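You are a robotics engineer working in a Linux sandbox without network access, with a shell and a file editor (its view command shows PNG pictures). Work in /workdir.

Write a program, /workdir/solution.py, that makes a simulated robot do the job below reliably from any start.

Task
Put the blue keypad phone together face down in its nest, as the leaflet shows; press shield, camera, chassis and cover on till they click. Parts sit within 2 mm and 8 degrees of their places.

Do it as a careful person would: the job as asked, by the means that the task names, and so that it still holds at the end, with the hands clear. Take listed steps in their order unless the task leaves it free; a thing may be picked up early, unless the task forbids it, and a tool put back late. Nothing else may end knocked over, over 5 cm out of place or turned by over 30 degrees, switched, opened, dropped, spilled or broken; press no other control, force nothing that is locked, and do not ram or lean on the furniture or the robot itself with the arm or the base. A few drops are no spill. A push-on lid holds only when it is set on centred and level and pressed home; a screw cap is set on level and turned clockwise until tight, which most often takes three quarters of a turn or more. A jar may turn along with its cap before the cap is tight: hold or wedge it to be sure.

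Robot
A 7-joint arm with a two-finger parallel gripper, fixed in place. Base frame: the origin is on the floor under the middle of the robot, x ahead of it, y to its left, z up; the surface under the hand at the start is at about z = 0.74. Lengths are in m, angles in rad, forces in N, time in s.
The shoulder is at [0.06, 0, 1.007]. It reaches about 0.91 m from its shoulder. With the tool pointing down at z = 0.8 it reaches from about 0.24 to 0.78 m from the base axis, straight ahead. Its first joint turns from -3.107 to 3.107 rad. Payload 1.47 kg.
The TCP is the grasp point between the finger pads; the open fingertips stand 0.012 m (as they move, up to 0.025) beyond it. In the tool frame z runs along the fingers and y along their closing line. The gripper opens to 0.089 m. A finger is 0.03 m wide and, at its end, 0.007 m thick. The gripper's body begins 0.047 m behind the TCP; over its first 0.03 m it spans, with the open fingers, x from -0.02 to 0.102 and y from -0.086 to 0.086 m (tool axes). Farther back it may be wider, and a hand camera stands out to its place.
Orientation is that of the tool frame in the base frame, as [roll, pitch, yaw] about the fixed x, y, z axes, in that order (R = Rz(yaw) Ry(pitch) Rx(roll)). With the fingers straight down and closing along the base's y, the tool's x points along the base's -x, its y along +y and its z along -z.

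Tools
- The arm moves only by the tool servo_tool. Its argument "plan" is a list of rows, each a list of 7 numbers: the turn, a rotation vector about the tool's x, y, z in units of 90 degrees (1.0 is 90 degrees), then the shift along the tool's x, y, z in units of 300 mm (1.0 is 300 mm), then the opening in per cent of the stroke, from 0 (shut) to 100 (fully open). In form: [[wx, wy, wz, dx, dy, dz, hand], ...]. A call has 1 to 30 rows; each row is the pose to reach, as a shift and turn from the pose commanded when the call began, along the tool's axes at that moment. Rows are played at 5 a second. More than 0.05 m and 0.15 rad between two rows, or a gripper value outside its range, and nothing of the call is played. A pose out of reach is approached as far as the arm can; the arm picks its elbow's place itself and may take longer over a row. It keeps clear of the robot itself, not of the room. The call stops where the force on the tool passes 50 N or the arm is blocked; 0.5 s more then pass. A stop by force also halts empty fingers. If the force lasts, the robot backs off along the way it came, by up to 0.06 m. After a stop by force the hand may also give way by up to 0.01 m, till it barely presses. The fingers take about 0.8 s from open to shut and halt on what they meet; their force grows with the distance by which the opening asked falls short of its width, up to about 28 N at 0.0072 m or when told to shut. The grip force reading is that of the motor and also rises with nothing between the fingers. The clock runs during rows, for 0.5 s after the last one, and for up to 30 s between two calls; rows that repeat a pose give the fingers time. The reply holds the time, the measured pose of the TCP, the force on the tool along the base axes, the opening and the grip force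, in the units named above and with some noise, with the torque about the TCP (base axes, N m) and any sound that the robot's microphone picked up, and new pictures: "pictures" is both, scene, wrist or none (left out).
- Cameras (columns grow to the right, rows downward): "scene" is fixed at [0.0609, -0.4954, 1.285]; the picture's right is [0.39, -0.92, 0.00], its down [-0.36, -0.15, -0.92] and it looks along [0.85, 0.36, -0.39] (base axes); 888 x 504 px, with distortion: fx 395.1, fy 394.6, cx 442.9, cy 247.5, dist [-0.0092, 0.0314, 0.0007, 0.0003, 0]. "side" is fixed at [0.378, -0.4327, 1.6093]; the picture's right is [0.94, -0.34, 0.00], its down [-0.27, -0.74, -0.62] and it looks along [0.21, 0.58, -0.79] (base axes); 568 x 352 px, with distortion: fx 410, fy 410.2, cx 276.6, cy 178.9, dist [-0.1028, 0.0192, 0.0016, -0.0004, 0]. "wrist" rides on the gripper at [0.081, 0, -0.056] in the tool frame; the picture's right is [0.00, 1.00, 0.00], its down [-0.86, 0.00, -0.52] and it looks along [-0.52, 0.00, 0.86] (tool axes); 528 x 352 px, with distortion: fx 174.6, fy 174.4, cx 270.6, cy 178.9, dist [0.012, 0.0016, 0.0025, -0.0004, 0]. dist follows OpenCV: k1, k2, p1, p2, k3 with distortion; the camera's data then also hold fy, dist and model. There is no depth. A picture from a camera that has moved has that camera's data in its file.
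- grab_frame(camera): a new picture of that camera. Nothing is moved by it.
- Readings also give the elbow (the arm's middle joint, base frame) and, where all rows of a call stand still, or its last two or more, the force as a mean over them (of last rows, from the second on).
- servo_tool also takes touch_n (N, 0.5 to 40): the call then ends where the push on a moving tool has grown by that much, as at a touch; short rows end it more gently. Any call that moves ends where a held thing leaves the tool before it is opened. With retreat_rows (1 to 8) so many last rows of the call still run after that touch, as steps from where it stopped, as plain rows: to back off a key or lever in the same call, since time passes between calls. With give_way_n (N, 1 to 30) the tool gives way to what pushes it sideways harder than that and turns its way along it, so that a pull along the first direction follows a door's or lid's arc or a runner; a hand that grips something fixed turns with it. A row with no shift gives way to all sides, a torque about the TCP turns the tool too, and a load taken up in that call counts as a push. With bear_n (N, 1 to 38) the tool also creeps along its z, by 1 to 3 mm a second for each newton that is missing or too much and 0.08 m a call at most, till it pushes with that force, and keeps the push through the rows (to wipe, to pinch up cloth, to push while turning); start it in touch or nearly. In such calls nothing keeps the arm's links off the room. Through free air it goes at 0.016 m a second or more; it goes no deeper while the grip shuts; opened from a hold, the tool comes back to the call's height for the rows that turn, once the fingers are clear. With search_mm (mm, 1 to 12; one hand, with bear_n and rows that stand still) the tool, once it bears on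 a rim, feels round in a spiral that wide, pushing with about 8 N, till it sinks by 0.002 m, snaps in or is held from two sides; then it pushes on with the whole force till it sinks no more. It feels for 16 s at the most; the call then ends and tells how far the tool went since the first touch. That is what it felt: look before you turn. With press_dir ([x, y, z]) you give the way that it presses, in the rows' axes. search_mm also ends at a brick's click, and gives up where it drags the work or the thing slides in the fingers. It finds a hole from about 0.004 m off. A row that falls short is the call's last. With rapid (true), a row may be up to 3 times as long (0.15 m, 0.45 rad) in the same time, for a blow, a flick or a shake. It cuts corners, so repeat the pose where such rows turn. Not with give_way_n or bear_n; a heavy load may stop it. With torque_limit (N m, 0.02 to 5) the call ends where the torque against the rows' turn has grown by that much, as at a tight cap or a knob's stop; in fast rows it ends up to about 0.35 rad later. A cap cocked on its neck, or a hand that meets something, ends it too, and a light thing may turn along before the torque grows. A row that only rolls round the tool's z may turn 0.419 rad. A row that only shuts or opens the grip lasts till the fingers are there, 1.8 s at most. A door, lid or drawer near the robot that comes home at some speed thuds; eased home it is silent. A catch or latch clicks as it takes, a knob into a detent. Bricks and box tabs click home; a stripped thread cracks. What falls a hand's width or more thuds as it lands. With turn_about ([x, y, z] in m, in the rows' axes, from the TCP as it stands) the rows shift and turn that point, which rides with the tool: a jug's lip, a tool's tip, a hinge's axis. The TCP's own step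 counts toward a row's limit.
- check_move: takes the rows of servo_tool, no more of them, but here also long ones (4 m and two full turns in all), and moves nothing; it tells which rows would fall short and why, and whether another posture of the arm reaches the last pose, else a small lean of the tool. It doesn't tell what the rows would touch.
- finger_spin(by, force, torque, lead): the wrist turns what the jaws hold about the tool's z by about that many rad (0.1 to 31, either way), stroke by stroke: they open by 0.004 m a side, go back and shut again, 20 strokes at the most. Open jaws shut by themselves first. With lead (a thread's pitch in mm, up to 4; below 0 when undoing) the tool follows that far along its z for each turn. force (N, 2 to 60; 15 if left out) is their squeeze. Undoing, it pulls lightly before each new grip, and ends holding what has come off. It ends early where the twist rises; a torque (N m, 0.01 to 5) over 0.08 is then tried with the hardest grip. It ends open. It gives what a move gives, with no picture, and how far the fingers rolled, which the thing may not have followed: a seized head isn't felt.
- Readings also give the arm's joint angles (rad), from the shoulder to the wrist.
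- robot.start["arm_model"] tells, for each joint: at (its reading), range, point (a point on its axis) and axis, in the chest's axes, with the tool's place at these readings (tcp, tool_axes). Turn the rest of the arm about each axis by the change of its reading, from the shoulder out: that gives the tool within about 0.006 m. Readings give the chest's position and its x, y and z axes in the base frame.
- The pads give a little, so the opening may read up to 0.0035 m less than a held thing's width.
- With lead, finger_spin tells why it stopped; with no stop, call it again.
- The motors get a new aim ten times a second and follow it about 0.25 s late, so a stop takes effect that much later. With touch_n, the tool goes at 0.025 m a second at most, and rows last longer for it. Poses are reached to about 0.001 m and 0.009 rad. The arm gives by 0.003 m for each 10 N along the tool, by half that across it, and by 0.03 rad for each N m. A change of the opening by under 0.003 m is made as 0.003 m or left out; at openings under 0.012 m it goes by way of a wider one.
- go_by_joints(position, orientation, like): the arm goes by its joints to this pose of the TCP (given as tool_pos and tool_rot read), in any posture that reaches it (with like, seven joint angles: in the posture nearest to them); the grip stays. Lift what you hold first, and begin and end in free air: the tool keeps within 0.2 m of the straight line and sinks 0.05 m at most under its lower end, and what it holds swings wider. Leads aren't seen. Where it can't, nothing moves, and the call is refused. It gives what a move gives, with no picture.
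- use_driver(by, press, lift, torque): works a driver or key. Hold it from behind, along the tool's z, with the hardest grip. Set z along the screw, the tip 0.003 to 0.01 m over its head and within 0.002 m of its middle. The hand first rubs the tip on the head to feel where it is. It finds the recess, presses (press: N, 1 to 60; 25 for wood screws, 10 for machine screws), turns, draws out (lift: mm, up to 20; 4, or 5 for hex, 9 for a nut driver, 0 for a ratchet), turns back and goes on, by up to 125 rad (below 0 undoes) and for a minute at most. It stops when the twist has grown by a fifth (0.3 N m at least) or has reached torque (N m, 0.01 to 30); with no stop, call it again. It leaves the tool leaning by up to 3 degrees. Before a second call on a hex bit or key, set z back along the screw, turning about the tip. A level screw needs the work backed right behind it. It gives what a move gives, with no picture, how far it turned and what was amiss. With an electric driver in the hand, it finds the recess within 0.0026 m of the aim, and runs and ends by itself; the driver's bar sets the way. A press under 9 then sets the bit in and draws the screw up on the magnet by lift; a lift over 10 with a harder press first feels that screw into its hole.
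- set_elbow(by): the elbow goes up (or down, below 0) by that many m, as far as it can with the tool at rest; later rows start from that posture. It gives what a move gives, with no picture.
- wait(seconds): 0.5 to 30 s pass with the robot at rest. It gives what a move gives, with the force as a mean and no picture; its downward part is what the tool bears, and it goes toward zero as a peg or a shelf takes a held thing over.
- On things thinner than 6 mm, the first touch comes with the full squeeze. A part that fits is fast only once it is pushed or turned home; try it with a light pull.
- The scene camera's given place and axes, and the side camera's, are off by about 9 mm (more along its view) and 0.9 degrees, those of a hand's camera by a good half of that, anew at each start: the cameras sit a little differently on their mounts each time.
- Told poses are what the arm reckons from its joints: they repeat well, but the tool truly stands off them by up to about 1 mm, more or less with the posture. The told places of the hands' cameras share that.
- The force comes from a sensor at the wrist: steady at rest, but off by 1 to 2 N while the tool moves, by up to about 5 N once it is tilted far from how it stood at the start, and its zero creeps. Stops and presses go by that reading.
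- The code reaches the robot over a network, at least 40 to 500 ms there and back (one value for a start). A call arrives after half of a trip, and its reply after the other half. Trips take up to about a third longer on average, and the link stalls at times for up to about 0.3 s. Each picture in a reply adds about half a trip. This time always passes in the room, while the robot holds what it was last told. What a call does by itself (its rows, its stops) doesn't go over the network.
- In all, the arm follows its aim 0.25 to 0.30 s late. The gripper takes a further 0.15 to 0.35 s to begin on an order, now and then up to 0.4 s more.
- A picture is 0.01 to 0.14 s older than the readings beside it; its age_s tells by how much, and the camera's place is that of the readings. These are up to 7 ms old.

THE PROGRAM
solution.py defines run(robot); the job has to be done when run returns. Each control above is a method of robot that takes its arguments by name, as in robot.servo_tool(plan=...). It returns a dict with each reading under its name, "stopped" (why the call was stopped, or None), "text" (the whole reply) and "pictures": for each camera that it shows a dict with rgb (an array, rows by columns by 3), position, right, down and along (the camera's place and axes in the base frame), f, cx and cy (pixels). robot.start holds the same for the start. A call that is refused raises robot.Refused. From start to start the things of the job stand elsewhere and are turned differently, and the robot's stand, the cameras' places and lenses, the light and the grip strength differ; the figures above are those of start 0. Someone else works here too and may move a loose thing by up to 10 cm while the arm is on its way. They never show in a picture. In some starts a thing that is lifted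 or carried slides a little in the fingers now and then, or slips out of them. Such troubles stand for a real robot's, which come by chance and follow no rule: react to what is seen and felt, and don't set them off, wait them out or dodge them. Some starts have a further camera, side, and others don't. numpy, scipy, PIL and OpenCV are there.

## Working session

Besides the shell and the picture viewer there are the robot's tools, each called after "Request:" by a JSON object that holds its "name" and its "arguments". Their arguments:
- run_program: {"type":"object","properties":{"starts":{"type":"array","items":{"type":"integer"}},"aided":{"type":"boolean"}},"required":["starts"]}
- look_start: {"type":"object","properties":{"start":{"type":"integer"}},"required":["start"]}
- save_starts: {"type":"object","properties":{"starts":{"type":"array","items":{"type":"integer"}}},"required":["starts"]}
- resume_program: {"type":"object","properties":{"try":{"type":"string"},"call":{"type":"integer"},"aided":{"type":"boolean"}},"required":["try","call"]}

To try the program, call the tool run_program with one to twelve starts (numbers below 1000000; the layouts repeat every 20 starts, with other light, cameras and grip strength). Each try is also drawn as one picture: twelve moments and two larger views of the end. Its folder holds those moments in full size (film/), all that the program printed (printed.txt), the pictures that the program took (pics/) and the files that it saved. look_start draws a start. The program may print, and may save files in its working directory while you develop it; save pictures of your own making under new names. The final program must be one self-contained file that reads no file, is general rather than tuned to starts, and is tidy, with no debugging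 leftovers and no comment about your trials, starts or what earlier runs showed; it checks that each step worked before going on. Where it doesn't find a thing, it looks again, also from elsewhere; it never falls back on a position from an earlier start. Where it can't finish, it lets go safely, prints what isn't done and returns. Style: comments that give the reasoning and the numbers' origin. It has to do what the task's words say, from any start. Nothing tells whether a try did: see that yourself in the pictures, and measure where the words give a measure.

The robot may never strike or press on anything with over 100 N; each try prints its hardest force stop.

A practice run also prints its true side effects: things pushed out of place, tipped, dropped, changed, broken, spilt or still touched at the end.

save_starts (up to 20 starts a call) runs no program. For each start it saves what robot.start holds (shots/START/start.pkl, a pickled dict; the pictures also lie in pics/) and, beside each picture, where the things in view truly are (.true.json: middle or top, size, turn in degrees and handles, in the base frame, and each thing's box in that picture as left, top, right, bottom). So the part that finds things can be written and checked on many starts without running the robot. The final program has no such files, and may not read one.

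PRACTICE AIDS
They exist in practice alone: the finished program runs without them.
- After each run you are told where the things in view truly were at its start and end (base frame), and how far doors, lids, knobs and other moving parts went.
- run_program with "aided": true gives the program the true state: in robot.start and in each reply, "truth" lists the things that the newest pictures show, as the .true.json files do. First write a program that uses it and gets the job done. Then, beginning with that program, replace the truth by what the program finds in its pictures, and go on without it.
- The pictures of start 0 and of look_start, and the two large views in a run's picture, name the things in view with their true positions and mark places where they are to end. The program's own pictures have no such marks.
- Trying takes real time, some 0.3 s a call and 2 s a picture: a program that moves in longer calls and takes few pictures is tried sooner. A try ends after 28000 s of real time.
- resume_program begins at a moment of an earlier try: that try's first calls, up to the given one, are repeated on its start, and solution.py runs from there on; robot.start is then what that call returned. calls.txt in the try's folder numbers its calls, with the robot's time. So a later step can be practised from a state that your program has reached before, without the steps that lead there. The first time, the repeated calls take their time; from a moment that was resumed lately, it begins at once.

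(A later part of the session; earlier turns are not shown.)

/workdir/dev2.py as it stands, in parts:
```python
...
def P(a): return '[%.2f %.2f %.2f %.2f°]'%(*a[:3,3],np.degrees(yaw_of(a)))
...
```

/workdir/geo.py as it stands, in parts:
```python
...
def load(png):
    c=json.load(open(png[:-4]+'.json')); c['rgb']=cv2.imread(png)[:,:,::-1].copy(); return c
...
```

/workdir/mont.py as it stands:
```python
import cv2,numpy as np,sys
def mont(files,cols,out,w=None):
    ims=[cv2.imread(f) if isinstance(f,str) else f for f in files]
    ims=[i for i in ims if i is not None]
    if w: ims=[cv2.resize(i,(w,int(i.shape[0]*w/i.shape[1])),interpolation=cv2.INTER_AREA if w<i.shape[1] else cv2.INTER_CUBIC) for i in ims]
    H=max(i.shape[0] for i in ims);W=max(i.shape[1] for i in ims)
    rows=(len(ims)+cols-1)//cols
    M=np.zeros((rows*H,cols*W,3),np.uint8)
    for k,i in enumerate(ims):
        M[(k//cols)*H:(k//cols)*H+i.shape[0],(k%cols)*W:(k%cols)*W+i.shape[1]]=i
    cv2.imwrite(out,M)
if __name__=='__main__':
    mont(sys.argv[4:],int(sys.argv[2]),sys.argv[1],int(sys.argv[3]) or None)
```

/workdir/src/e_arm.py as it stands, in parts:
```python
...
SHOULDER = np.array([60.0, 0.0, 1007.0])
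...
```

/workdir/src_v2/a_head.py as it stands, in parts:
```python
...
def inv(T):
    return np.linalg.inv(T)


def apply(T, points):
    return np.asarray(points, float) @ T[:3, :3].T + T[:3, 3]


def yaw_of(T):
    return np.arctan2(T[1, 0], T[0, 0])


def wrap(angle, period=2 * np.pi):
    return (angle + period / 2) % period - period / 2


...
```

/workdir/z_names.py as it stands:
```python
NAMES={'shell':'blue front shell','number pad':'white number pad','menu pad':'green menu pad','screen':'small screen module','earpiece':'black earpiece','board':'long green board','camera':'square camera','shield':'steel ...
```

```bash
cd /workdir && cat src/f_parts.py && sed -n 1,270p src/g_job.py
```

```text
# ---------------------------------------------------------------------------------------------
# The parts in the leaflet's order, and how to hold them
# ---------------------------------------------------------------------------------------------

Q = np.pi / 2

# size: width, length and height.      seat: its place in its carrier's frame, clicked home.
# turn, shift: the hand's heading off the part's y, and its offset that way, which keep the fingers
#     off what already sits round the seat.
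# tips: the fingertips' height over the part's foot. The pads end 1.5 mm short of the tips, so the
#     tips go about 3.5 mm down the part's side.
# rim, deck: how high over the seat its fence stands, and what lies under the fingers there.
# pat: where shut fingers meet this part and no other.
Part = namedtuple('Part', 'size carrier seat turn shift tips rim deck pat')
PARTS = {
    'shell':      Part((54, 120, 5.8), 'nest', (0, 0, 0), 0, 0, 0.3, 3.6, 0, (0, 25, 1.2)),
    'menu pad':   Part((42, 15, 4), 'shell', (0, -5.5, 0), 0, 0, 0.3, 1.2, 5.8, (0, 0, 3.9)),
    'number pad': Part((42, 39, 4), 'shell', (0, -33, 0), 0, 0, 0.3, 1.2, 5.8, (0, 0, 3.9)),
    'earpiece':   Part((16, 7, 3), 'shell', (0, 51.3, 1.2), 0, -10, -0.6, 1.5, 1.5, (0, -2.5, 2.7)),
    'screen':     Part((41, 41, 3), 'shell', (0, 25, 1.2), 0, 0, -0.6, 1.5, 4.6, (0, 0, 2.7)),
    'board':      Part((48, 114, 1), 'shell', (0, 0, 4.2), 0, 0, -2.3, 1.6, 1.6, (0, -27, 1)),
    'camera':     Part((9, 9, 5), 'board', (0, 47.3, 1), 0, -8, 1.0, 1.4, 1.4, (0, 0, 4.2)),
    'shield':     Part((30, 16, 3), 'board', (0, 27.2, 1), 0, 0, -0.4, 1.4, 1.4, (0, 0, 3)),
    'motor':      Part((10, 10, 4), 'board', (-15.1, 47.3, 1), -Q, -7, 0.4, 1.4, 3, (-10, 0, 3.4)),
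    'torch':      Part((10, 8, 5), 'board', (15.1, 47.3, 1), Q, -7, 0.8, 1.4, 3, (10, 0, 4.2)),
    'SIM':        Part((25, 15, 1), 'board', (0, -9, 1), 0, 0, -2.3, 1.5, 1.5, (0, 0, 1.3)),
    'speaker':    Part((22, 15, 4), 'board', (0, -46.3, 1), 0, 0, 0.4, 1.4, 1.4, (0, 0, 4.1)),
    'chassis':    Part((54, 120, 7.5), 'shell', (0, 0, 3.6), 0, 0, 1.8, 4, 0, (0, 4, 4.5)),
    'battery':    Part((34, 50, 5), 'chassis', (0, -9.2, 4.9), 0, 0, 1.3, 2.7, 2.7, (0, 0, 5.2)),
    'cover':      Part((54, 120, 6), 'chassis', (0, 0, 5.4), 0, 0, 2.0, 4.5, 0, (0, 0, 6)),
}
PUSH_FITS = ('camera', 'shield', 'chassis', 'cover')
PROUD = 1.1             # a push fit stands this much higher till it has clicked
SQUEEZE = 3.5           # asking for this much under a part's width grips it with about 18 N

# Parts that look the same after a share of a turn are taken to have turned as little as may be.
TURN_SEEN = {'motor': 0, 'camera': Q / 2, 'earpiece': Q, 'shield': Q, 'torch': Q, 'speaker': Q}

Grip = namedtuple('Grip', 'tool width')         # the tool's pose in the part's frame; the opening


def is_long(name):
    return PARTS[name].size[1] > 100


def grip_on(name, lean, shift, skew=0.0):
    """A grip across the part. A leaning finger dips only its near corner, the toe; that goes 4 mm
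    past the point to be held."""
    part = PARTS[name]
    heading = Q + part.turn + skew
    toe = 4.0 if lean else FINGER
    width = part.size[1 if part.turn else 0] / np.cos(skew) + 2 * toe * abs(np.tan(skew))
    held = pose(*(shift * unit(Q + part.turn)), part.tips)
    return Grip(held @ hand(heading, lean) @ pose(FINGER - toe, 0, -tip(width)), width)


def seated(name):
    """The drawing of a part with the dark gap that rings it in its seat."""
    w, h, _ = PARTS[name].size
    gap = rect(w + 1.6, h + 1.6, r=5 if name in ('motor', 'board') else 0)
    return [flat(gap, 0.1, (30, 30, 30)), *DRAWINGS[name]]


def gripped(name, grip):
    """The drawing of a part in the hand; a narrow one is in the fingers' shadow."""
    return [s._replace(top=dim(s.top, 0.3 if grip.width < 12 else 1)) for s in DRAWINGS[name]]


def spread_for(name, spread):
    """The motor is round: pictures tell nothing of its turn."""
    return spread[:5] + (1e-4,) if name == 'motor' else spread


def distance(A, B):
    return np.linalg.norm(A[:2, 3] - B[:2, 3])


def misfit(name, A, B):
    """How far a corner of the part is carried, along x or y, from the pose A to the pose B."""
    w, h, _ = PARTS[name].size
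    corners = box((-w / 2, w / 2), (-h / 2, h / 2), (0,))
    return np.abs(apply(inv(A) @ B, corners) - corners)[:, :2].max()

# ---------------------------------------------------------------------------------------------
# The job
# ---------------------------------------------------------------------------------------------

NEST_FLOOR = 754.0      # roughly, 14 mm over the table; it is then felt
REST, ON_MAT, ON_TABLE, ON_PHONE = -1.0, -11.0, -14.0, 6.0      # heights from the nest's floor
RESTS = [(-215, 40), (-215, -90), (215, -90), (215, 40)]        # viewpoints in the nest's frame

# Looks at the nest: the hand's turn, lean and height, and the point under the camera. The turned
# ones tell the camera's place from the nest's; those from far aside tell its turn.
NEST_VIEWS = [(0, 0.3, 85, 0, 15), (0, 0.3, 70, 120, 10), (0, 0.3, 70, -120, 10),
              (1.4, 0, 55, -15, 0), (-1.4, 0, 55, 15, 0), (0, 0.45, 36, 0, 0), (0, 0, 35, 0, 60)]

Load = namedtuple('Load', 'grip held sight')    # the part's pose in the tool's frame, and as seen


class Unfinished(Exception):
    """The job can't be brought to its end."""


class Assembly:
    def __init__(self, robot):
        self.arm = Arm(robot)
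        self.nest = pose(z=NEST_FLOOR)
        self.placed = {}        # poses of what sits in the nest
        self.spots = {}         # where each loose part was last seen
        self.load = None        # what the hand holds
        self.back = 125.0       # how far behind the nest's middle the table is known to be free
        self.pats = [0.0]       # how much higher than drawn the seated parts have felt

    # --- getting about

    def travel(self, T, opening=None, **options):
        """To T, crossing with the fingertips 7 mm over the finished phone, the highest thing here."""
        A, height = self.arm.aim, self.nest[2, 3] + 24
        stops = [raised(P, height) for P in (A, T) if raised(P, height)[2, 3] > P[2, 3] + 1]
        self.arm.go(*(stops if distance(A, T) > 8 else []), T, opening=opening, **options)

    def within_reach(self, T, point, most=0.3):
        """The tool pose T, tipped outward about `point` as far as the arm needs."""
        pivot = pose(*point, yaw_of(self.nest))
        for tilt in np.arange(0, most + 0.01, 0.03):
            P = pivot @ twist([0, 0, 0, tilt, 0, 0]) @ inv(pivot) @ T
            if reachable(P):
                break
        return P

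    def over(self, point, H, height):
        """The tool, turned like H, with its camera straight over `point` and its tips `height` up."""
        T = H.copy()
        T[:2, 3] = point[:2] - (T[:3, :3] @ (self.arm.mount @ self.arm.mount_error)[:3, 3])[:2]
        T[2, 3] = point[2]
        return raised(self.within_reach(raised(T, point[2] + height), point), point[2] + height)

    def roomy(self, T):
        """The camera's housing must clear the side wall, and the leaflet, which leans back by 25
        degrees."""
        housing = box((self.arm.mount[0, 3] + 25,), (-20, 20), (-47,))
        x, y, z = apply(inv(self.nest) @ T, housing).T
        return (y < self.back + 0.47 * (z - ON_TABLE)).all() and (x > -405).all()

    def top_view(self, name, T, grip, opening=None, ahead=0.0):
        """A picture from straight over a part, or over its seat. Taking both alike cancels most of
        what error is left in the camera's place. The lens sees only 14 degrees ahead of straight
        down, so it goes toward a long part's far end. With no grip to go by, it looks outward."""
        H = T @ grip.tool if grip else hand(bearing(T), 0.3)
        ahead = max(ahead, PARTS[name].size[1] / 2 - 18 if grip else 0) * unit(yaw_of(H))
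        level = max(T[2, 3], self.nest[2, 3] + REST)
        self.travel(self.over((*(T[:2, 3] + ahead), level), H, 26), opening)
        return self.arm.look(self.load.grip.width if self.load else 0)

    # --- the nest

    def find_nest(self):
        """Looks ahead and to both sides from close by the robot, where there is surely room. The
        nest's top end is the one away from the robot."""
        arm = self.arm
        arm.go_by_joints(pose(400, 60, 1020) @ hand(0.4, 0.75))
        for height in (1020, 1100):
            for heading in (0.4, 1.1, -0.3, 1.8, -1.0):
                arm.go(pose(400, 60, height) @ hand(heading, 0.75), opening=STROKE)
                view = arm.look(margin=6)
                T = self.sight_nest(view, pose(*(SHOULDER[:2] + 500 * unit(heading)), NEST_FLOOR), 500, np.pi)
                if T is not None:
                    turn = 0 if T[:2, 1] @ unit(bearing(T)) > 0 else np.pi
                    self.nest = pose(*T[:2, 3], NEST_FLOOR, yaw_of(T) + turn)
                    return
        raise Unfinished('the nest is not in sight')

    @staticmethod
    def sight_nest(view, around, radius, turn):
        """The nest scores over 0.55, other things on the bench about 0.3 at most."""
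        for T in [P for _, P in search(view, NEST, TABLE, around, radius, turn)] + [around]:
            f = fit([view], NEST, T, TABLE, spread=(20, 20, 20, 1e-4, 1e-4, 0.3), coarse=7)
            log('  nest?', f.score, f.seen, f.pose)
            if f.score * f.seen > 0.48:
                return f.pose
        return None

    def calibrate(self):
        """The hand camera sits up to 20 mm and a degree off its told place. Looks at the nest from
        all sides and a touch on its floor give that error and the nest's pose together."""
        arm, looks = self.arm, []
        for turn, lean, height, x, y in NEST_VIEWS:
            for higher in (0, 30, 60):
                H = self.nest @ hand(Q + turn, lean)
                self.travel(self.over(apply(self.nest, (x, y, 0)), H, height + higher))
                view = arm.look(margin=6)
                T = self.sight_nest(view, self.nest, 40, 0.15)
                if T is not None:
                    looks.append((view, fit([view], NEST, T, TABLE, spread=FREE, coarse=0)))
                    self.adjust(looks, NEST_FLOOR)
                    break
        if len(looks) < len(NEST_VIEWS) - 1:
            raise Unfinished('the nest is not seen well enough')
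        floors = []
        for heading in (Q, 0):
            self.travel(above(self.nest, tip(0) + 8) @ hand(heading), opening=0)
            arm.grip(0)
            floors.append(arm.sound_height(16))
            arm.rise(8)
        if None in floors:
            raise Unfinished('no floor is felt in the nest')
        self.adjust(looks, np.mean(floors))
        log('X', D(np.eye(4), arm.mount_error), 'nest', self.nest, np.array(floors), 'res', np.array([np.linalg.norm(D(v.told @ arm.mount_error @ inv(v.camera) @ f.pose, self.nest)[:3]) for v, f in looks]))

    def adjust(self, looks, floor):
        """The camera's error and the nest's pose that agree best with the looks taken so far."""
        arm_noise = np.diag([0.15, 0.15, 0.15, 1e-3, 1e-3, 1e-3]) ** 2
        terms = [(view.told, inv(view.camera) @ f.pose, np.linalg.cholesky(inv(inv(f.info) + arm_noise)).T)
                 for view, f in looks]
        scale = np.array([8, 8, 8, 0.015, 0.015, 0.015, 8, 8, 0.015])

        def misses(p):
            T = pose(p[6], p[7], floor, p[8])
            return np.concatenate([W @ untwist(inv(told @ twist(p[:6]) @ sight) @ T) for told, sight, W in terms]
                                  + [(p / scale)[:6]])

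        guess = [*untwist(self.arm.mount_error), *self.nest[:2, 3], yaw_of(self.nest)]
        p = least_squares(misses, guess, loss='soft_l1', f_scale=2, x_scale=scale).x
        self.arm.mount_error = twist(p[:6])
        self.nest = pose(p[6], p[7], floor, p[8])

    # --- finding parts

    def look_round(self, points, height):
        """Pictures from over the given points of the nest's frame."""
        views = []
        for x, y in points:
            self.travel(self.over(apply(self.nest, (x, y, 0)), self.nest @ hand(Q, 0.3), height), STROKE)
            views.append(self.arm.look())
        return views

    def scene(self, name, T):
        """The ground's colour at T, and the other things there."""
        if distance(T, self.nest) > 100:
            return MAT if T[2, 3] > self.nest[2, 3] + ON_MAT - 1.5 else TABLE, []
        return TABLE, [(NEST, self.nest)] + [(seated(n), P) for n, P in self.placed.items() if n != name]

    def likeliest(self, name, views, yaw, turn, levels):
        """Places where the part may lie, the best first."""
        found = []
        for view in views:
            for level in levels:
                around = pose(*view.camera[:2, 3], self.nest[2, 3] + level, yaw)
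                radius = 1.2 * (view.camera[2, 3] - around[2, 3])
                ground = {ON_TABLE: TABLE, ON_PHONE: GREEN}.get(level, MAT)
                found += [(score, T, view) for score, T in
                          search(view, DRAWINGS[name], ground, around, radius, min(turn, TURN_SEEN.get(name, turn)))
                          if level != ON_PHONE or distance(T, self.nest) < 70]
        fits = [fit([view], DRAWINGS[name], T, *self.scene(name, T), spread=spread_for(name, FLAT), coarse=1.5)
                for _, T, view in sorted(found, key=lambda c: -c[0])[:2 + 2 * len(levels)]]
        fits.sort(key=lambda f: -f.score * f.seen)
        log('  likeliest', name, [(round(f.score * f.seen, 2), *apply(inv(self.nest), f.pose[:3, 3]).round()) for f in fits[:3]], truth(name))
        return [f.pose for f in fits[:3]]

    def survey(self):
        """Finds the parts on their rests left and right of the nest. The leaflet stands at least
        70 mm behind the last row of them. The round motor is taken to lie like its neighbours."""
        views = self.look_round(RESTS, 42)
        for name in PARTS:
            yaw = yaw_of(self.spots['camera'] if name == 'motor' else self.nest) + (Q if name == 'cover' else 0)
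            self.spots[name] = (self.likeliest(name, views, yaw, 0.5, [REST]) or [self.nest])[0]
        rows = [(inv(self.nest) @ self.spots[name])[1, 3] for name in ('number pad', 'screen', 'battery', 'cover')]
        self.back = max(self.back, max(rows) + 70)

    def guesses(self, name):
        """Where to look for a part: where it was, round that, and then all over the station."""
        last = self.spots[name]
        yield last
        x, y = np.clip((inv(self.nest) @ last)[:2, 3], (-300, -300), (400, self.back - 70))
        station = RESTS[:2] + [(0, 40), (0, -90)] + RESTS[2:]
        for points, height in (([(x, y)], 42), (station, 42), (station, 110)):
            views = self.look_round(points, height)
            yield from self.likeliest(name, views, yaw_of(last), np.pi, [REST, ON_MAT, ON_TABLE, ON_PHONE])

    def locate(self, name):
        """The part's pose, and a picture from over it. True parts score 0.55 or more."""
        solids = DRAWINGS[name]
        for T in self.guesses(name):
            grip = self.plan_grip(name, T)
            x, y = (inv(self.nest) @ T)[:2, 3]
            if x < -370 or y > self.back - 40:
                continue
            view = self.top_view(name, T, grip, min(STROKE, PARTS[name].size[0] + 14))
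            ground, others = self.scene(name, T)
            near = [P for _, P in search(view, solids, ground, T, 12, min(0.3, TURN_SEEN.get(name, 1)), 1)]
            f = max((fit([view], solids, P, ground, others, spread_for(name, FLAT)) for P in [T, *near]),
                    key=lambda f: f.score * f.seen)
            log('==', name, f.score, f.seen, f.pose, truth(name))
            show(f'{name}_a', [view], [(solids, f.pose)])
            if f.score * f.seen > 0.48:
                self.spots[name] = f.pose
                return f.pose, view
        raise Unfinished(f'the {name} is not in sight')

    def seat(self, name):
        return self.placed.get(PARTS[name].carrier, self.nest) @ pose(*PARTS[name].seat)

    def seat_view(self, name, grip, opening=None):
        """Over the phone's bare lower end the picture would hold too little to go by, so it is
        taken no farther down than 20 mm from the middle."""
        return self.top_view(name, self.seat(name), grip, opening, -20 - PARTS[name].seat[1])

    def follow(self, name, view, extra=()):
        """Follows the phone, which shifts in its nest: first as a whole, then the part's carrier."""
        carrier = PARTS[name].carrier
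        if carrier == 'nest':
            return
        shell, whole = self.placed['shell'], []
        for n, P in self.placed.items():
            M = inv(shell) @ P
            whole += [s._replace(outlines=[o @ M[:2, :2].T + M[:2, 3] for o in s.outlines],
                                 z0=s.z0 + M[2, 3], z1=s.z1 + M[2, 3]) for s in seated(n)]
        f = fit([view], whole, shell, TABLE, [(NEST, self.nest), *extra], (1, 1, 1e-3, 1e-4, 1e-4, 0.01), 1.5)
        log('  whole', f.score, f.seen, D(shell, f.pose)[[0, 1, 5]])
        if f.score < 0.25:
            return
        self.placed = {n: f.pose @ inv(shell) @ P for n, P in self.placed.items()}
        T = self.placed[carrier]
        ground, others = self.scene(carrier, T)
        f = fit([view], seated(carrier), T, ground, [*others, *extra], (0.3, 0.3, 1e-3, 1e-4, 1e-4, 0.003), 0)
        log('  carrier', f.score, f.seen, D(T, f.pose)[[0, 1, 5]], 'in nest', D(self.nest, f.pose)[[0, 1, 5]])
        for n, P in self.placed.items():
            if n == carrier or PARTS[n].carrier == carrier != 'shell':
                self.placed[n] = f.pose @ inv(T) @ P

    # --- picking and placing

    def hand_at_seat(self, name, held):
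        """A hand that is turned sideways gains no reach by leaning. It may tip, part and all, by
        up to 12 degrees: 2 mm across these small parts."""
        seat = self.seat(name)
        return self.within_reach(seat @ inv(held), seat[:3, 3], 0.21 if PARTS[name].turn else 0)

    def plan_grip(self, name, T, skews=(0.0,)):
        """The most upright and central grip that the arm reaches both at T and at the seat."""
        part = PARTS[name]
        options = []
        for lean in (0, 0.15, 0.25, 0.35, 0.45, 0.55):
            shifts = (0, -10, -20) if is_long(name) else (0,) if lean else (part.shift, -10)
            options += [(lean + abs(shift) / 150 + abs(skew), lean, shift, skew)
                        for shift in shifts for skew in skews]
        for _, lean, shift, skew in sorted(options):
            grip = grip_on(name, lean, shift, skew)
            if all(reachable(P) and self.roomy(P) for P in (T @ grip.tool, self.hand_at_seat(name, inv(grip.tool)))):
                log('grip', name, lean, shift, skew)
                return grip
        return None
```

```bash
cd /workdir && sed -n 270,540p src/g_job.py; cat z_dev.py; cat dev2.py; cat sm.sh; cat ed.py
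```

```text
        return None

    def close_on(self, name, T, grip, top):
        """Brings the open fingers round the part, and gives its pose. A second look from half way,
        before their shadow falls on it, gives its height if it is off its rest."""
        arm, part, solids = self.arm, PARTS[name], DRAWINGS[name]
        halfway = raised(T @ grip.tool, self.nest[2, 3] + 25)
        halfway[:2, 3] = (halfway[:2, 3] + arm.aim[:2, 3]) / 2
        self.travel(halfway, min(STROKE, grip.width + 12))
        slant = arm.look()
        f = fit([top, slant], solids, T, *self.scene(name, T), spread_for(name, LEVEL), 4)
        score = compare(slant, solids, f.pose, *self.scene(name, T), 0.7)[2]
        log('  located', f.score, score, D(T, f.pose), truth(name))
        show(f'{name}_b', [slant], [(solids, f.pose)])
        if score < 0.2:
            raise Hitch(f'the {name} is not where it was')
        if score > 0.4 and abs(f.pose[2, 3] - T[2, 3]) > 3:
            T = self.spots[name] = f.pose
        goal = T @ grip.tool
        self.travel(above(goal, 5), step=15)
        if arm.feel(5, force=3, step=1.7):
            # Off its rest the fingers meet the ground, and grip what stands over that.
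            goal = above(goal, arm.tool[2, 3] - goal[2, 3] + 0.3)
            log('  !! ground', toe_height(goal, grip.width) - T[2, 3])
            if toe_height(goal, grip.width) > T[2, 3] + part.size[2] - 0.5:
                raise Hitch(f'the fingers do not get round the {name}')
        arm.land(goal, 0.45, 5)
        return T

    def swing(self, name, T, top):
        """A long part that lies across the arm's way is out of reach for a square grip. Taken
        askew, it is turned on its rails till it points within 35 degrees of the robot."""
        arm = self.arm
        off = wrap(bearing(T) - yaw_of(T) - Q, np.pi)
        grip = self.plan_grip(name, T, np.sign(off) * np.arange(0.1, 0.65, 0.1))
        if grip is None or not is_long(name):
            raise Unfinished(f'the {name} is out of reach')
        T = self.close_on(name, T, grip, top)
        arm.grip(PARTS[name].size[0] - SQUEEZE)
        log('  skew grip', np.degrees(off), arm.opening, arm.reply['grip_force'], arm.force)
        # The closing fingers have squared the part already; the hand turns it the rest of the way.
        skew = wrap(yaw_of(grip.tool) - Q)
        rest = np.sign(off) * max(abs(off) - 0.6 - abs(skew), 0)
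        tool = inv(T) @ arm.aim
        arm.go(T @ pose(yaw=rest) @ tool, step=3)
        arm.grip(min(STROKE, grip.width + 12))
        arm.go(above(arm.aim, 15), step=5)
        view = arm.look()
        for _, P in search(view, DRAWINGS[name], MAT, T @ pose(yaw=skew + rest), 30, 0.8, 1):
            self.spots[name] = P
        log('  swung', np.degrees(skew), np.degrees(rest), self.spots[name], truth(name))

    def pick(self, name, T, grip, top):
        arm = self.arm
        T = self.close_on(name, T, grip, top)
        arm.grip(grip.width - SQUEEZE)
        log('  gripped', arm.opening, arm.reply['grip_force'], arm.force, arm.miss(T @ grip.tool, 50))
        if not arm.holds() or arm.opening > grip.width + 2:
            raise Hitch(f'the {name} is not gripped as it should be')
        view = arm.look(grip.width, 0.5)
        # The pads centre the part and square it; along them it stays where it lay.
        x, _, z, _, pitch, _ = untwist(inv(T @ grip.tool) @ view.tool)
        held = inv(grip.tool @ twist([x, 0, z, 0, pitch, 0]))
        f = self.sight_load(name, view, Load(grip, held, held), 0.5)
        log('  in grip', f.score, D(view.tool @ held, f.pose), truth(name), view.tool @ held)
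        show(f'{name}_c', [view], [(DRAWINGS[name], f.pose)])
        self.load = Load(grip, held, inv(view.tool) @ f.pose)
        arm.go(above(arm.aim, 8), step=3)

    def sight_load(self, name, view, load, across):
        """Fits the held part, which can move along the pads but hardly across them."""
        spread = [across, across, 1e-3, 1e-4, 1e-4, across / 50]
        spread[0 if PARTS[name].turn else 1] = 6
        T = view.tool @ load.sight
        return fit([view], gripped(name, load.grip), T, *self.scene(name, T), spread)

    def check_load(self, name, view):
        """Corrects for a slide in the fingers. Small, dark parts are seen only to about 1 mm."""
        grip, held, sight = self.load
        f = self.sight_load(name, view, self.load, 0.1)
        slide = inv(view.tool @ sight) @ f.pose
        log('  carried', f.score, D(np.eye(4), slide), self.arm.opening, self.arm.reply['grip_force'], truth(name), view.tool @ held)
        show(f'{name}_d', [view], [(DRAWINGS[name], f.pose)])
        if np.linalg.norm(slide[:2, 3]) > 1.6:
            log('  !! slide')
            self.load = Load(grip, held @ slide, sight @ slide)

    def place(self, name):
        """The fingers reach below most parts, so those are let go just over their fence. Those that
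        the fingers can follow all the way are set down."""
        arm, part, grip = self.arm, PARTS[name], self.load.grip
        self.check_load(name, self.seat_view(name, grip))
        goal, seat = self.hand_at_seat(name, self.load.held), self.seat(name)[2, 3]
        foot = apply(goal @ self.load.held, corners_of(DRAWINGS[name][:1]) * (1, 1, 0))[:, 2].min()
        lift = 0.7 + seat + max(part.rim - foot, part.deck - toe_height(goal, grip.width))
        self.travel(above(goal, lift + 4), step=20)
        ok = arm.land(above(goal, lift), 0.2, max(part.size) / 2)
        log('  hover', ok, arm.miss(goal, max(part.size) / 2), arm.force)
        if not arm.holds():
            raise Hitch(f'the {name} slipped out')
        v2 = arm.look(grip.width, 0.5)
        log('  before release', truth(name), v2.tool @ self.load.held)
        show(f'{name}_e', [v2], [(DRAWINGS[name], v2.tool @ self.load.sight)])
        if part.deck == 0:
            arm.feel(lift + 1, step=0.8)
            log('  touch', arm.miss(goal, 60), arm.force)
        # Fingers that leave at speed fling a light part, so they first only take off their squeeze.
        arm.grip(grip.width + 0.6)
        self.load, self.spots[name] = None, self.seat(name)
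        arm.grip(grip.width + 5)
        arm.go(above(arm.aim, 8), step=3)

    # --- seating

    def inspect(self, name, grip):
        """Where the part lies, measured against its carrier in one picture."""
        solids = seated(name)
        view = self.seat_view(name, grip)
        T = above(self.seat(name), PROUD if name in PUSH_FITS else 0)
        ground, others = self.scene(name, T)
        f = fit([view], solids, T, ground, others, spread_for(name, FLAT), 1.5)
        if f.score < 0.6:
            near = [fit([view], solids, P, ground, others, spread_for(name, FLAT), 1.5) for _, P in
                    search(view, DRAWINGS[name], GREEN, T, 10, min(0.3, TURN_SEEN.get(name, 1)), 2)]
            f = max([f, *near], key=lambda f: f.score)
        show(f'{name}_f', [view], [(solids, f.pose)])
        if f.score < 0.4:
            log('  !! low score', f.score, D(T, f.pose))
        if f.score < 0.3:
            raise Hitch(f'the {name} is not seen in its seat')
        if not is_long(name):
            self.follow(name, view, [(solids, f.pose)])
        log('  RESULT', f.score, D(self.seat(name), f.pose)[[0, 1, 5]], misfit(name, self.seat(name), f.pose), truth(name))
        self.spots[name] = above(f.pose, self.seat(name)[2, 3] - f.pose[2, 3])
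        return self.spots[name]

    def pat(self, name, T):
        """Sets the shut fingers on the part at T; gives how much higher it stands than when home.
        Fingers that have to tip for reach are set down by their lower edge."""
        arm, point = self.arm, T @ pose(*PARTS[name].pat)
        heading, half = (Q, FINGER) if name == 'camera' else (0, 7)
        P = point @ pose(z=tip(0)) @ hand(heading)
        if not reachable(P):
            P = self.within_reach(point @ pose(0, half - 2, tip(0)) @ hand(heading), point[:3, 3])
        self.travel(above(P, 9), 0)
        arm.grip(0)
        arm.land(above(P, 4), 0.5, 1)
        height = arm.sound_height(8)
        if height is None:
            raise Hitch(f'the {name} is not felt in its seat')
        log('  PAT', height - point[2, 3], np.median(self.pats), arm.force)
        return height - point[2, 3]

    def rub(self, name, T):
        """Draws a part that rides on its fence toward its seat under the fingers. The fence stops
        it, so the fingers go 1 mm farther, which the arm's play takes up."""
        arm, seat = self.arm, self.seat(name)
        shift, turn = seat[:3, 3] - T[:3, 3], wrap(yaw_of(seat) - yaw_of(T))
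        shift *= 1 + 1 / max(np.linalg.norm(shift), 0.3)
        log('  !! rub', shift, np.degrees(turn))
        arm.play([pose(*(t * shift)) @ T @ pose(yaw=t * turn) @ inv(T) @ arm.aim
                  for t in (*np.linspace(0, 1, 8), 1, 1)], bear_n=3)

    def press(self, name):
        """Presses harder step by step till the click. The arm gives outward under load and would
        drag the part, so each step also eases off the sideways force."""
        arm = self.arm
        heard, z, last = arm.clicks, arm.tool[2, 3], 3
        for force in (8, 13, 18, 23, 28, 33, 38):
            side = 0.15 * arm.force[:2] - 0.07 * (force - last) * unit(bearing(arm.aim))
            arm.play([pose(*(side * k / 3)) @ arm.aim for k in (1, 2, 3, 3)],
                     bear_n=force, press_dir=(-arm.aim[2, :3]).tolist())
            last = force
            log('  press', force, arm.tool[2, 3] - z, arm.force)
            if arm.clicks > heard:
                break
        log('  CLICK', arm.clicks > heard)

    def settle(self, name, grip, clicks):
        """Looks and feels that the part is in its seat, and clicks it home if it is a push fit. A
        fence leaves a part 0.8 mm of play and holds it 1.3 mm up if it rides on it."""
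        arm = self.arm
        for attempt in range(4):
            T = self.inspect(name, grip)
            off = misfit(name, self.seat(name), T)
            if off > 6:
                raise Hitch(f'the {name} lies beside its seat')
            proud = PROUD if name in PUSH_FITS and arm.clicks == clicks else 0
            height = self.pat(name, T) - proud
            if height < np.median(self.pats) - 2:
                raise Hitch(f'the {name} is not felt in its seat')
            home = height < np.median(self.pats) + 0.8 and off < (1.3, 1.6, 1.9, 1.9)[attempt]
            if not home:
                self.rub(name, T)
            elif proud:
                self.press(name)
            arm.rise(8)
            if home and (name not in PUSH_FITS or arm.clicks > clicks):
                self.placed[name] = T
                self.pats.append(height)
                return
        raise Hitch(f'the {name} does not go home')

    # --- the steps in order

    def back_off(self, name):
        """After a hitch: up and a little back, and on with the part if it is still in the hand."""
        arm = self.arm
        if self.load and not arm.holds():
            T = arm.tool @ self.load.held
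            self.load, self.spots[name] = None, pose(*T[:2, 3], self.nest[2, 3] + REST, yaw_of(T))
        if not self.load and arm.holds():
            arm.grip(min(STROKE, arm.opening + 8))
        self.retreat(25)

    def retreat(self, by):
        arm = self.arm
        arm.rise(20)
        arm.play(arm.line(arm.aim, pose(*(-by * unit(bearing(arm.aim))), by) @ arm.aim, 20))

    def install(self, name):
        clicks = self.arm.clicks
        for _ in range(8):
            try:
                if self.load is None:
                    grip = self.plan_grip(name, self.spots[name]) or grip_on(name, 0, 0)
                    if name != 'shell' and distance(self.spots[name], self.nest) > 100:
                        self.follow(name, self.seat_view(name, grip, 60))
                    T, top = self.locate(name)
                    if misfit(name, self.seat(name), T) > 2.5:
                        grip = self.plan_grip(name, T)
                        if grip is None:
                            self.swing(name, T, top)
                            continue
                        self.pick(name, T, grip, top)
                if self.load:
                    grip = self.load.grip
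                    self.place(name)
                return self.settle(name, grip, clicks)
            except Hitch as why:
                print(f'{name}: {why}; trying again')
                log('  !! Hitch', why, truth(name))
                self.back_off(name)
        raise Unfinished(f'the {name} would not go into its seat')

    def run(self):
        self.find_nest()
        self.calibrate()
        self.survey()
        for name in PARTS:
            self.install(name)

    def withdraw(self):
        """Lets go just over what lies under the hand, and goes up and back toward the robot."""
        arm = self.arm
        arm.aim = arm.tool
        if arm.holds():
            arm.feel(45, step=3)
            arm.grip(min(STROKE, arm.opening + 8))
        self.retreat(80)


def run(robot):
    job = Assembly(robot)
    try:
        job.run()
    except (Unfinished, Hitch, robot.Refused) as why:
        print(f'Not done: {why}. Still to be fitted:', ', '.join(n for n in PARTS if n not in job.placed))
    job.withdraw()
import pickle,time
np.set_printoptions(linewidth=250,suppress=True,precision=2,legacy='1.25')
def fmt(a):
    if isinstance(a,np.ndarray) and a.shape==(4,4):
        return '[%.2f %.2f %.2f %.2f°]'%(*a[:3,3],np.degrees(yaw_of(a)))
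    if isinstance(a,(float,np.floating)): return '%.2f'%a
    if isinstance(a,tuple): return '('+' '.join(map(fmt,a))+')'
    return str(a)
NC=[0]
LOGF=open('log.txt','w')
def log(*a): print('#%d'%NC[0],*map(fmt,a),file=LOGF,flush=True)
def D(A,B): return untwist(inv(A)@B)*[1,1,1,57.3,57.3,57.3]
NAMES={'shell':'blue front shell','number pad':'white number pad','menu pad':'green menu pad','screen':'small screen module','earpiece':'black earpiece','board':'long green board','camera':'square camera','shield':'steel board shield','motor':'coin motor','torch':'white torch module','SIM':'yellow sim card','speaker':'ringer speaker','chassis':'rear chassis','battery':'small grey battery','cover':'blue battery cover'}
TRUTH={}
def truth(n):
    t=TRUTH.get(NAMES[n])
    return '' if t is None else 'TRUE %s yaw %s tilt %s z %s'%([round(1000*c) for c in t['centre'][:2]],t.get('yaw'),t.get('tilt'),[round(1000*c) for c in t.get('foot_top_z',[])])
def sounds(r):
    return [l for l in r['text'].split('\n') if not l.split(':')[0] in ('time','tool_pos','tool_rot','contact_force','moment','opening','grip_force','joint angles','elbow','chest position','chest axes','mean force','stops so far',"joints allow a turn about the tool's z of",'truth') and len(l)<300]
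def show(tag,views,things):
    ims=[]
    for v in views:
        uv=v.project(things[0][1],corners_of(things[0][0]));h,w=v.clear.shape
        u0,v0=np.clip(uv.min(0)-22,0,(w,h)).astype(int);u1,v1=np.clip(uv.max(0)+22,0,(w,h)).astype(int)
        if min(u1-u0,v1-v0)<8: continue
        fine,_=draw(v,things,(u0,v0,u1,v1))
        im=cv2.resize(v.rgb[v0:v1,u0:u1],None,fx=FINE,fy=FINE,interpolation=cv2.INTER_CUBIC)
        im=(255*np.clip(im/255*1.2,0,1)**0.65).astype(np.uint8)[:,:,::-1].copy()
        e=(fine!=np.roll(fine,1,0))|(fine!=np.roll(fine,1,1));im[e]=im[e]//2+np.array((127,0,127),np.uint8)
        c=cv2.resize(v.clear[v0:v1,u0:u1],None,fx=FINE,fy=FINE,interpolation=cv2.INTER_NEAREST);im[(c!=np.roll(c,1,0))|(c!=np.roll(c,1,1))]=(0,255,255)
        ims.append(im)
    for k,im in enumerate(ims): cv2.imwrite('ov_%03d_%s%d.jpg'%(NC[0],tag.replace(' ','-'),k),im,[1,92])
_read=Arm.read
def read(self,reply):
    _read(self,reply)
    if reply['stopped'] and 'as was asked' not in str(reply['stopped']): log('STOP',reply['stopped'])
Arm.read=read
VIEWS=[]
_look=Arm.look
def look(self,*a,**k):
    v=_look(self,*a,**k)
    VIEWS.append(dict(call=NC[0],pic=LAST[0],tool=v.tool,X=self.mount_error,opening=self.opening,args=(a,k),mount=self.mount))
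    return v
Arm.look=look
LAST=[None]
JOB=[None];SEEN={};NOW=[None]
def monitor(ts):
    j=JOB[0]
    if j is None: return
    by={t['name']:t for t in ts}
    sh=TRUTH.get(NAMES['shell'])
    for n,full in NAMES.items():
        t=by.get(full)
        if t is None or n==NOW[0] and j.load: continue
        p=np.array(t['centre'])*1000
        if n in j.placed and n!='shell':
            if NAMES['shell'] not in by: continue
            p=apply(inv(pose(*(np.array(sh['centre'][:2])*1000),754,np.radians(sh['yaw']))),p);key=n+'*'
        else: key=n
        cur=np.r_[p,t.get('tilt',0)]
        if key in SEEN and np.abs(cur-SEEN[key]).max()>1.8 and n!=NOW[0]: log('  !! MOVED',key,SEEN[key],'->',cur);SEEN[key]=cur
        if key not in SEEN or n==NOW[0]: SEEN[key]=cur
class Spy:
    def __init__(s,r): s._r=r; s.start=r.start; s.Refused=r.Refused
    def __getattr__(s,n):
        f=getattr(s._r,n)
        def g(**k):
            NC[0]+=1; o=f(**k)
            if n=='grab_frame': LAST[0]=o['pictures'][k['camera']]
            if n!='grab_frame' and [l for l in sounds(o) if not l.startswith('stopped')]: log('   TEXT',[l for l in sounds(o) if not l.startswith('stopped')])
            for t in o.get('truth') or []: TRUTH[t['name']]=t
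            if n=='grab_frame': monitor(o.get('truth') or [])
            return o
        return g
_install=Assembly.install
STATES={}
def install(self,name):
    a=self.arm
    STATES[name]=dict(call=NC[0],job={k:pickle.loads(pickle.dumps(v)) for k,v in self.__dict__.items() if k!='arm'},arm={k:getattr(a,k) for k in ('aim','asked','mount','mount_error')})
    log('#### INSTALL',name,'t=%d cpu=%d'%(a.reply.get('time',0),time.process_time()),[l for l in a.reply['text'].split('\n') if l.startswith('joint angles')],D(a.aim,a.tool))
    JOB[0]=self;NOW[0]=name
    return _install(self,name)
Assembly.install=install
_run=run
def run(robot):
    try: _run(Spy(robot))
    finally: log('END',' '.join('%s%s'%(k,v.round().astype(int).tolist()) for k,v in SEEN.items() if k[-1]=='*').replace(' ',''));pickle.dump(VIEWS,open('views.pkl','wb'));pickle.dump(STATES,open('states.pkl','wb'))
import pickle,glob,sys,time,types
for f in sorted(glob.glob('/workdir/src/[a-y]_*.py')): exec(open(f).read())
from mont import mont
np.set_printoptions(linewidth=200,suppress=True,precision=2,legacy='1.25')
def P(a): return '[%.2f %.2f %.2f %.2f°]'%(*a[:3,3],np.degrees(yaw_of(a)))
def D(A,B): return untwist(inv(A)@B)*[1,1,1,57.3,57.3,57.3]
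_c={}
def recs(run):
    if run not in _c: _c[run]={r['call']:r for r in pickle.load(open((glob.glob(f'/workdir/runs/{run}/views.pkl')+glob.glob(f'/workdir/runs/{run}*/views.pkl'))[0],'rb'))}
    return _c[run]
def V(run,call,X=None,**kw):
    r=recs(run)[call]
    a=Arm.__new__(Arm); a.robot=types.SimpleNamespace(grab_frame=lambda camera:{'pictures':{'wrist':r['pic']}})
    a.mount=r['mount'];a.mount_error=r['X'] if X is None else X;a.opening=r['opening'];a.tool=r['tool']
    return a.look(*r['args'][0],**{**r['args'][1],**kw})
def overlay(v,things,m=22,z=4,gain=1.2,full=False):
    uv=v.project(things[0][1],corners_of(things[0][0]));h,w=v.clear.shape
    u0,v0=np.clip(uv.min(0)-m,0,(w,h)).astype(int);u1,v1=np.clip(uv.max(0)+m,0,(w,h)).astype(int)
    if full: u0,v0,u1,v1=0,0,w,h
    fine,_=draw(v,things,(u0,v0,u1,v1))
    im=cv2.resize(v.rgb[v0:v1,u0:u1],None,fx=FINE,fy=FINE,interpolation=cv2.INTER_CUBIC)
    im=(255*np.clip(im/255*gain,0,1)**0.65).astype(np.uint8)[:,:,::-1].copy()
    e=(fine!=np.roll(fine,1,0))|(fine!=np.roll(fine,1,1));im[e]=im[e]//2+np.array((127,0,127),np.uint8)
    c=cv2.resize(v.clear[v0:v1,u0:u1],None,fx=FINE,fy=FINE,interpolation=cv2.INTER_NEAREST);im[(c!=np.roll(c,1,0))|(c!=np.roll(c,1,1))]=(0,255,255)
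    return im if z==FINE else cv2.resize(im,None,fx=z/FINE,fy=z/FINE,interpolation=cv2.INTER_AREA)
def gridded(v,T,size,scale=0.15,step=10,gain=1.2,gam=0.6):
    w,h=(int(round(s/scale)) for s in size)
    tp=np.array([[scale,0,-scale*(w-1)/2],[0,-scale,scale*(h-1)/2],[0,0,0],[0,0,1]])
    H=v.K@(inv(v.camera)@T)[:3]@tp
    im=cv2.warpPerspective(v.rgb,H,(w,h),flags=cv2.INTER_CUBIC|cv2.WARP_INVERSE_MAP)
    im=np.clip(255*np.clip(im/255*gain,0,1)**gam,0,255).astype(np.uint8)[:,:,::-1].copy()
    if step:
      for x in np.arange(-200,200,step):
        for y in np.arange(-200,200,step):
            u,vv=int(round((w-1)/2+x/scale)),int(round((h-1)/2-y/scale))
            if 0<=u<w and 0<=vv<h: cv2.drawMarker(im,(u,vv),(255,0,255) if x or y else (0,255,255),cv2.MARKER_CROSS,5 if x and y else 11)
    return im
def row(ims,out='/tmp/m.png',maxw=1800):
    rows=[[]];x=0
    for i in ims:
        if x+i.shape[1]>maxw and rows[-1]: rows.append([]);x=0
        rows[-1].append(i);x+=i.shape[1]+4
    R=[]
    for r in rows:
        H=max(i.shape[0] for i in r);R.append(np.hstack([cv2.copyMakeBorder(i,0,H-i.shape[0]+4,0,4,0) for i in r]))
    W=max(r.shape[1] for r in R)
    cv2.imwrite(out,np.vstack([cv2.copyMakeBorder(r,0,0,0,W-r.shape[1],0) for r in R]))
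def tag(im,t): 
    im=im.copy();cv2.putText(im,t,(3,14),0,0.5,(0,0,0),3);cv2.putText(im,t,(3,14),0,0.5,(0,255,0),1);return im
def log(*a): print(*[P(x) if isinstance(x,np.ndarray) and x.shape==(4,4) else (round(x,2) if isinstance(x,float) else x) for x in a])
def show(*a): pass
def truth(n): return ''
def ST(run,name):
    s=pickle.load(open(f'/workdir/runs/{run}/states.pkl','rb'))[name]
    j=Assembly.__new__(Assembly);j.__dict__.update(s['job']);j.arm=types.SimpleNamespace(**s['arm']);j.call=s['call'];return j
#!/bin/bash
# condensed log
grep -E 'INSTALL|RESULT|PAT|CLICK|STOP|whole|carrier [0-9]|touch|X \[|Hitch|swung|skew|TEXT|!!' runs/$1/log.txt | grep -v "stops so far" | cut -c1-${2:-130}
def sub(p,a,b):
    p='/workdir/src/'+p
    s=open(p).read();assert s.count(a)==1,(p,a,s.count(a));open(p,'w').write(s.replace(a,b))
```

```bash
cd /workdir && cat survey2.py | head -40; cat t6.py; cat build.py; ls runs; python - <<'E'
import pickle
n=pickle.load(open('nests.pkl','rb'));print(type(n));
for k in list(n)[:3]: print(k,n[k])
E
```

```text
import json,glob,pickle,numpy as np
def R(a): a=np.radians(a);return np.array([[np.cos(a),-np.sin(a)],[np.sin(a),np.cos(a)]])
def truth(s):
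    T={}
    for f in glob.glob(f'shots/{s}/pics/*.true.json'):
        for t in json.load(open(f))['things']: T[t['name']]=t
    return T
if __name__=='__main__':
  for s in range(20):
    T=truth(s)
    a=T['white number pad'];b=T['rear chassis']
    o=np.array(a['centre'][:2]);o2=np.array(b['centre'][:2])
    f=lambda n,o,y:(np.round((R(-y)@(np.array(T[n]['centre'][:2])-o))*1000).astype(int).tolist(),round(T[n]['yaw']-y)) if n in T else None
    print(s,o,a['yaw'],o2,b['yaw'],'maxr %.3f'%max(np.hypot(*t['centre'][:2]) for t in T.values()))
    if s in(1,2,9,12,15,19):
      print('   ',[(n.split()[-1],f(n,o,a['yaw'])) for n in ['module rest','black earpiece','coin motor','green menu pad','ringer speaker','small screen module','square camera','steel board shield','white torch module','yellow sim card']])
      print('   ',[(n.split()[-1],f(n,o2,b['yaw'])) for n in ['housing rest','blue front shell','long green board','blue battery cover','small grey battery']])
from dev2 import *
import dev2
from survey2 import truth as TR
import z_names
N=pickle.load(open('nests.pkl','rb'))
got=[]
dev2.log=lambda *a: got.append(a)
for s in range(20):
    Tr=TR(s);j=Assembly.__new__(Assembly);j.nest=above(N[s],1);j.placed={};j.arm=types.SimpleNamespace(mount=pose(86,0,-65),mount_error=np.eye(4))
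    Ts={n:pose(*(np.array(Tr[f]['centre'][:2])*1000),753,np.radians(Tr[f]['yaw'])) for n,f in z_names.NAMES.items() if f in Tr}
    j.back=max(125,70+max(apply(inv(j.nest),Ts[n][:3,3])[1] for n in ('number pad','screen','battery','cover') if n in Ts))
    out=[]
    for n,T in Ts.items():
        g=j.plan_grip(n,T)
        if g is None:
            off=wrap(bearing(T)-yaw_of(T)-Q,np.pi);g=j.plan_grip(n,T,np.sign(off)*np.arange(.1,.65,.1))
            out.append(('SWING',n,round(np.degrees(off)),g and np.round(got[-1][2:],2).tolist()))
            if g:
                sk=got[-1][4];g=j.plan_grip(n,T@pose(yaw=sk+np.sign(off)*max(0,abs(off)-.6-abs(sk))));out.append(g and got[-1][2:4])
        elif got[-1][2:4]!=(0,PARTS[n].shift): out.append((n,*got[-1][2:4]))
    print(s,round(j.back),round(np.linalg.norm(j.nest[:2,3]-SHOULDER[:2])),str(out).replace("'",""))
import glob,sys
fs=sorted(glob.glob('/workdir/src/[a-y]_*.py'))
fs+=['/workdir/'+a for a in sys.argv[1:]]
open('/workdir/solution.py','w').write('\n'.join(open(f).read().rstrip('\n')+'\n' for f in fs))
compile(open('/workdir/solution.py').read(),'s','exec');print('built',fs)
002_start1
003_start8
004_start8
005_start8
006_start8
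007_start14
008_start14
009_start14
010_start14
011_start14
012_start14
013_start1
013_start14
014_start15
014_start19
014_start2
014_start7
015_start15
015_start19
015_start2
015_start7
016_start1
016_start15
016_start16
016_start19
016_start4
016_start7
017_start1
<class 'dict'>
0 [[-1.30969312e-03  9.99999142e-01 -2.55710968e-06  6.51433331e+02]
 [-9.99999142e-01 -1.30969312e-03 -1.55539628e-06  9.84620417e+01]
 [-1.55874397e-06  2.55507039e-06  1.00000000e+00  7.53000156e+02]
 [ 0.00000000e+00  0.00000000e+00  0.00000000e+00  1.00000000e+00]]
1 [[ 7.04878680e-01  7.09327883e-01 -1.14023398e-06  4.94950373e+02]
 [-7.09327883e-01  7.04878680e-01 -1.93675580e-06  4.83234919e+02]
 [-5.70068270e-07  2.17397762e-06  1.00000000e+00  7.53000143e+02]
 [ 0.00000000e+00  0.00000000e+00  0.00000000e+00  1.00000000e+00]]
2 [[ 3.53395065e-03  9.99993756e-01 -6.83270711e-06  6.64882682e+02]
 [-9.99993756e-01  3.53395061e-03 -6.21516089e-06  1.26281311e+02]
 [-6.19097563e-06  6.85462851e-06  1.00000000e+00  7.53000409e+02]
 [ 0.00000000e+00  0.00000000e+00  0.00000000e+00  1.00000000e+00]]
```

```bash
cd /workdir && cat > t13.py <<'E'
from dev2 import *
from survey2 import truth as TR
import z_names
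N=pickle.load(open('nests.pkl','rb'))
allp={}
for s in range(20):
    Tr=TR(s);n=N[s]
    o=[]
    for k,f in z_names.NAMES.items():
        if f in Tr:
            p=apply(inv(n),(*(np.array(Tr[f]['centre'][:2])*1000),753))[:2]
            allp.setdefault(k,[]).append((*p,wrap(np.radians(Tr[f]['yaw'])-yaw_of(n))*57.3))
    print(s,P(n),'d=%d'%np.linalg.norm(n[:2,3]-SHOULDER[:2]),[k for k in Tr if k not in z_names.NAMES.values()])
for k,v in allp.items():
    v=np.array(v);print(k,len(v),v.min(0).round(),v.max(0).round())
E
python t13.py
```

```text
0 [651.43 98.46 753.00 -90.08°] d=599 ['ribbed rest']
1 [494.95 483.23 753.00 -45.18°] d=650 ['housing rest']
2 [664.88 126.28 753.00 -89.80°] d=617 ['housing rest']
3 [645.28 116.23 753.00 -89.31°] d=596 ['module rest']
4 [422.37 570.59 753.00 -43.58°] d=675 ['module rest']
5 [633.82 56.27 753.00 -89.42°] d=576 ['module rest']
6 [452.29 514.74 753.00 -44.98°] d=647 ['module rest']
7 [525.12 442.69 753.00 -45.09°] d=642 ['module rest', 'housing rest']
8 [635.62 -4.29 753.00 -90.10°] d=575 ['module rest']
9 [644.46 -98.34 753.00 -89.63°] d=592 []
10 [633.95 -50.89 753.00 -90.12°] d=576 ['module rest']
11 [651.95 -39.89 753.00 -89.33°] d=593 []
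12 [422.63 561.22 753.00 -44.82°] d=668 ['module rest']
13 [648.55 5.75 753.00 -89.18°] d=588 ['housing rest']
14 [634.49 0.19 753.00 -89.87°] d=574 ['housing rest']
15 [519.80 437.09 753.00 -45.52°] d=634 ['module rest']
16 [443.14 516.77 753.00 -44.66°] d=643 ['module rest']
17 [523.79 441.68 753.00 -45.64°] d=640 ['housing rest']
18 [638.20 60.04 753.00 -90.72°] d=581 ['module rest']
19 [495.70 557.67 753.00 -45.40°] d=707 ['housing rest']
shell 20 [-167. -172.  -20.] [-88.  -4.  16.]
number pad 20 [170. -23. -18.] [238. 117.  18.]
menu pad 20 [ 106. -165.  -18.] [183. -32.  18.]
screen 20 [ 96. -15. -18.] [167. 118.  18.]
earpiece 17 [111. -92. -18.] [165.  41.  18.]
board 20 [-334. -191.  -20.] [-263.  -14.   16.]
shield 20 [246. -44. -18.] [313. 116.  18.]
motor 15 [ 269. -120.  -16.] [320.  38.  16.]
torch 16 [ 217. -106.  -18.] [269.  39.  16.]
SIM 20 [ 247. -188.  -18.] [327. -34.  18.]
speaker 20 [ 178. -168.  -18.] [256. -33.  18.]
chassis 20 [-249. -178.  -20.] [-176.  -10.   16.]
battery 20 [-191.  -41.  -20.] [-91. 126.  16.]
cover 20 [-316.  -54.   70.] [-221.  120.  106.]
camera 14 [163. -92. -16.] [217.  41.  18.]
```

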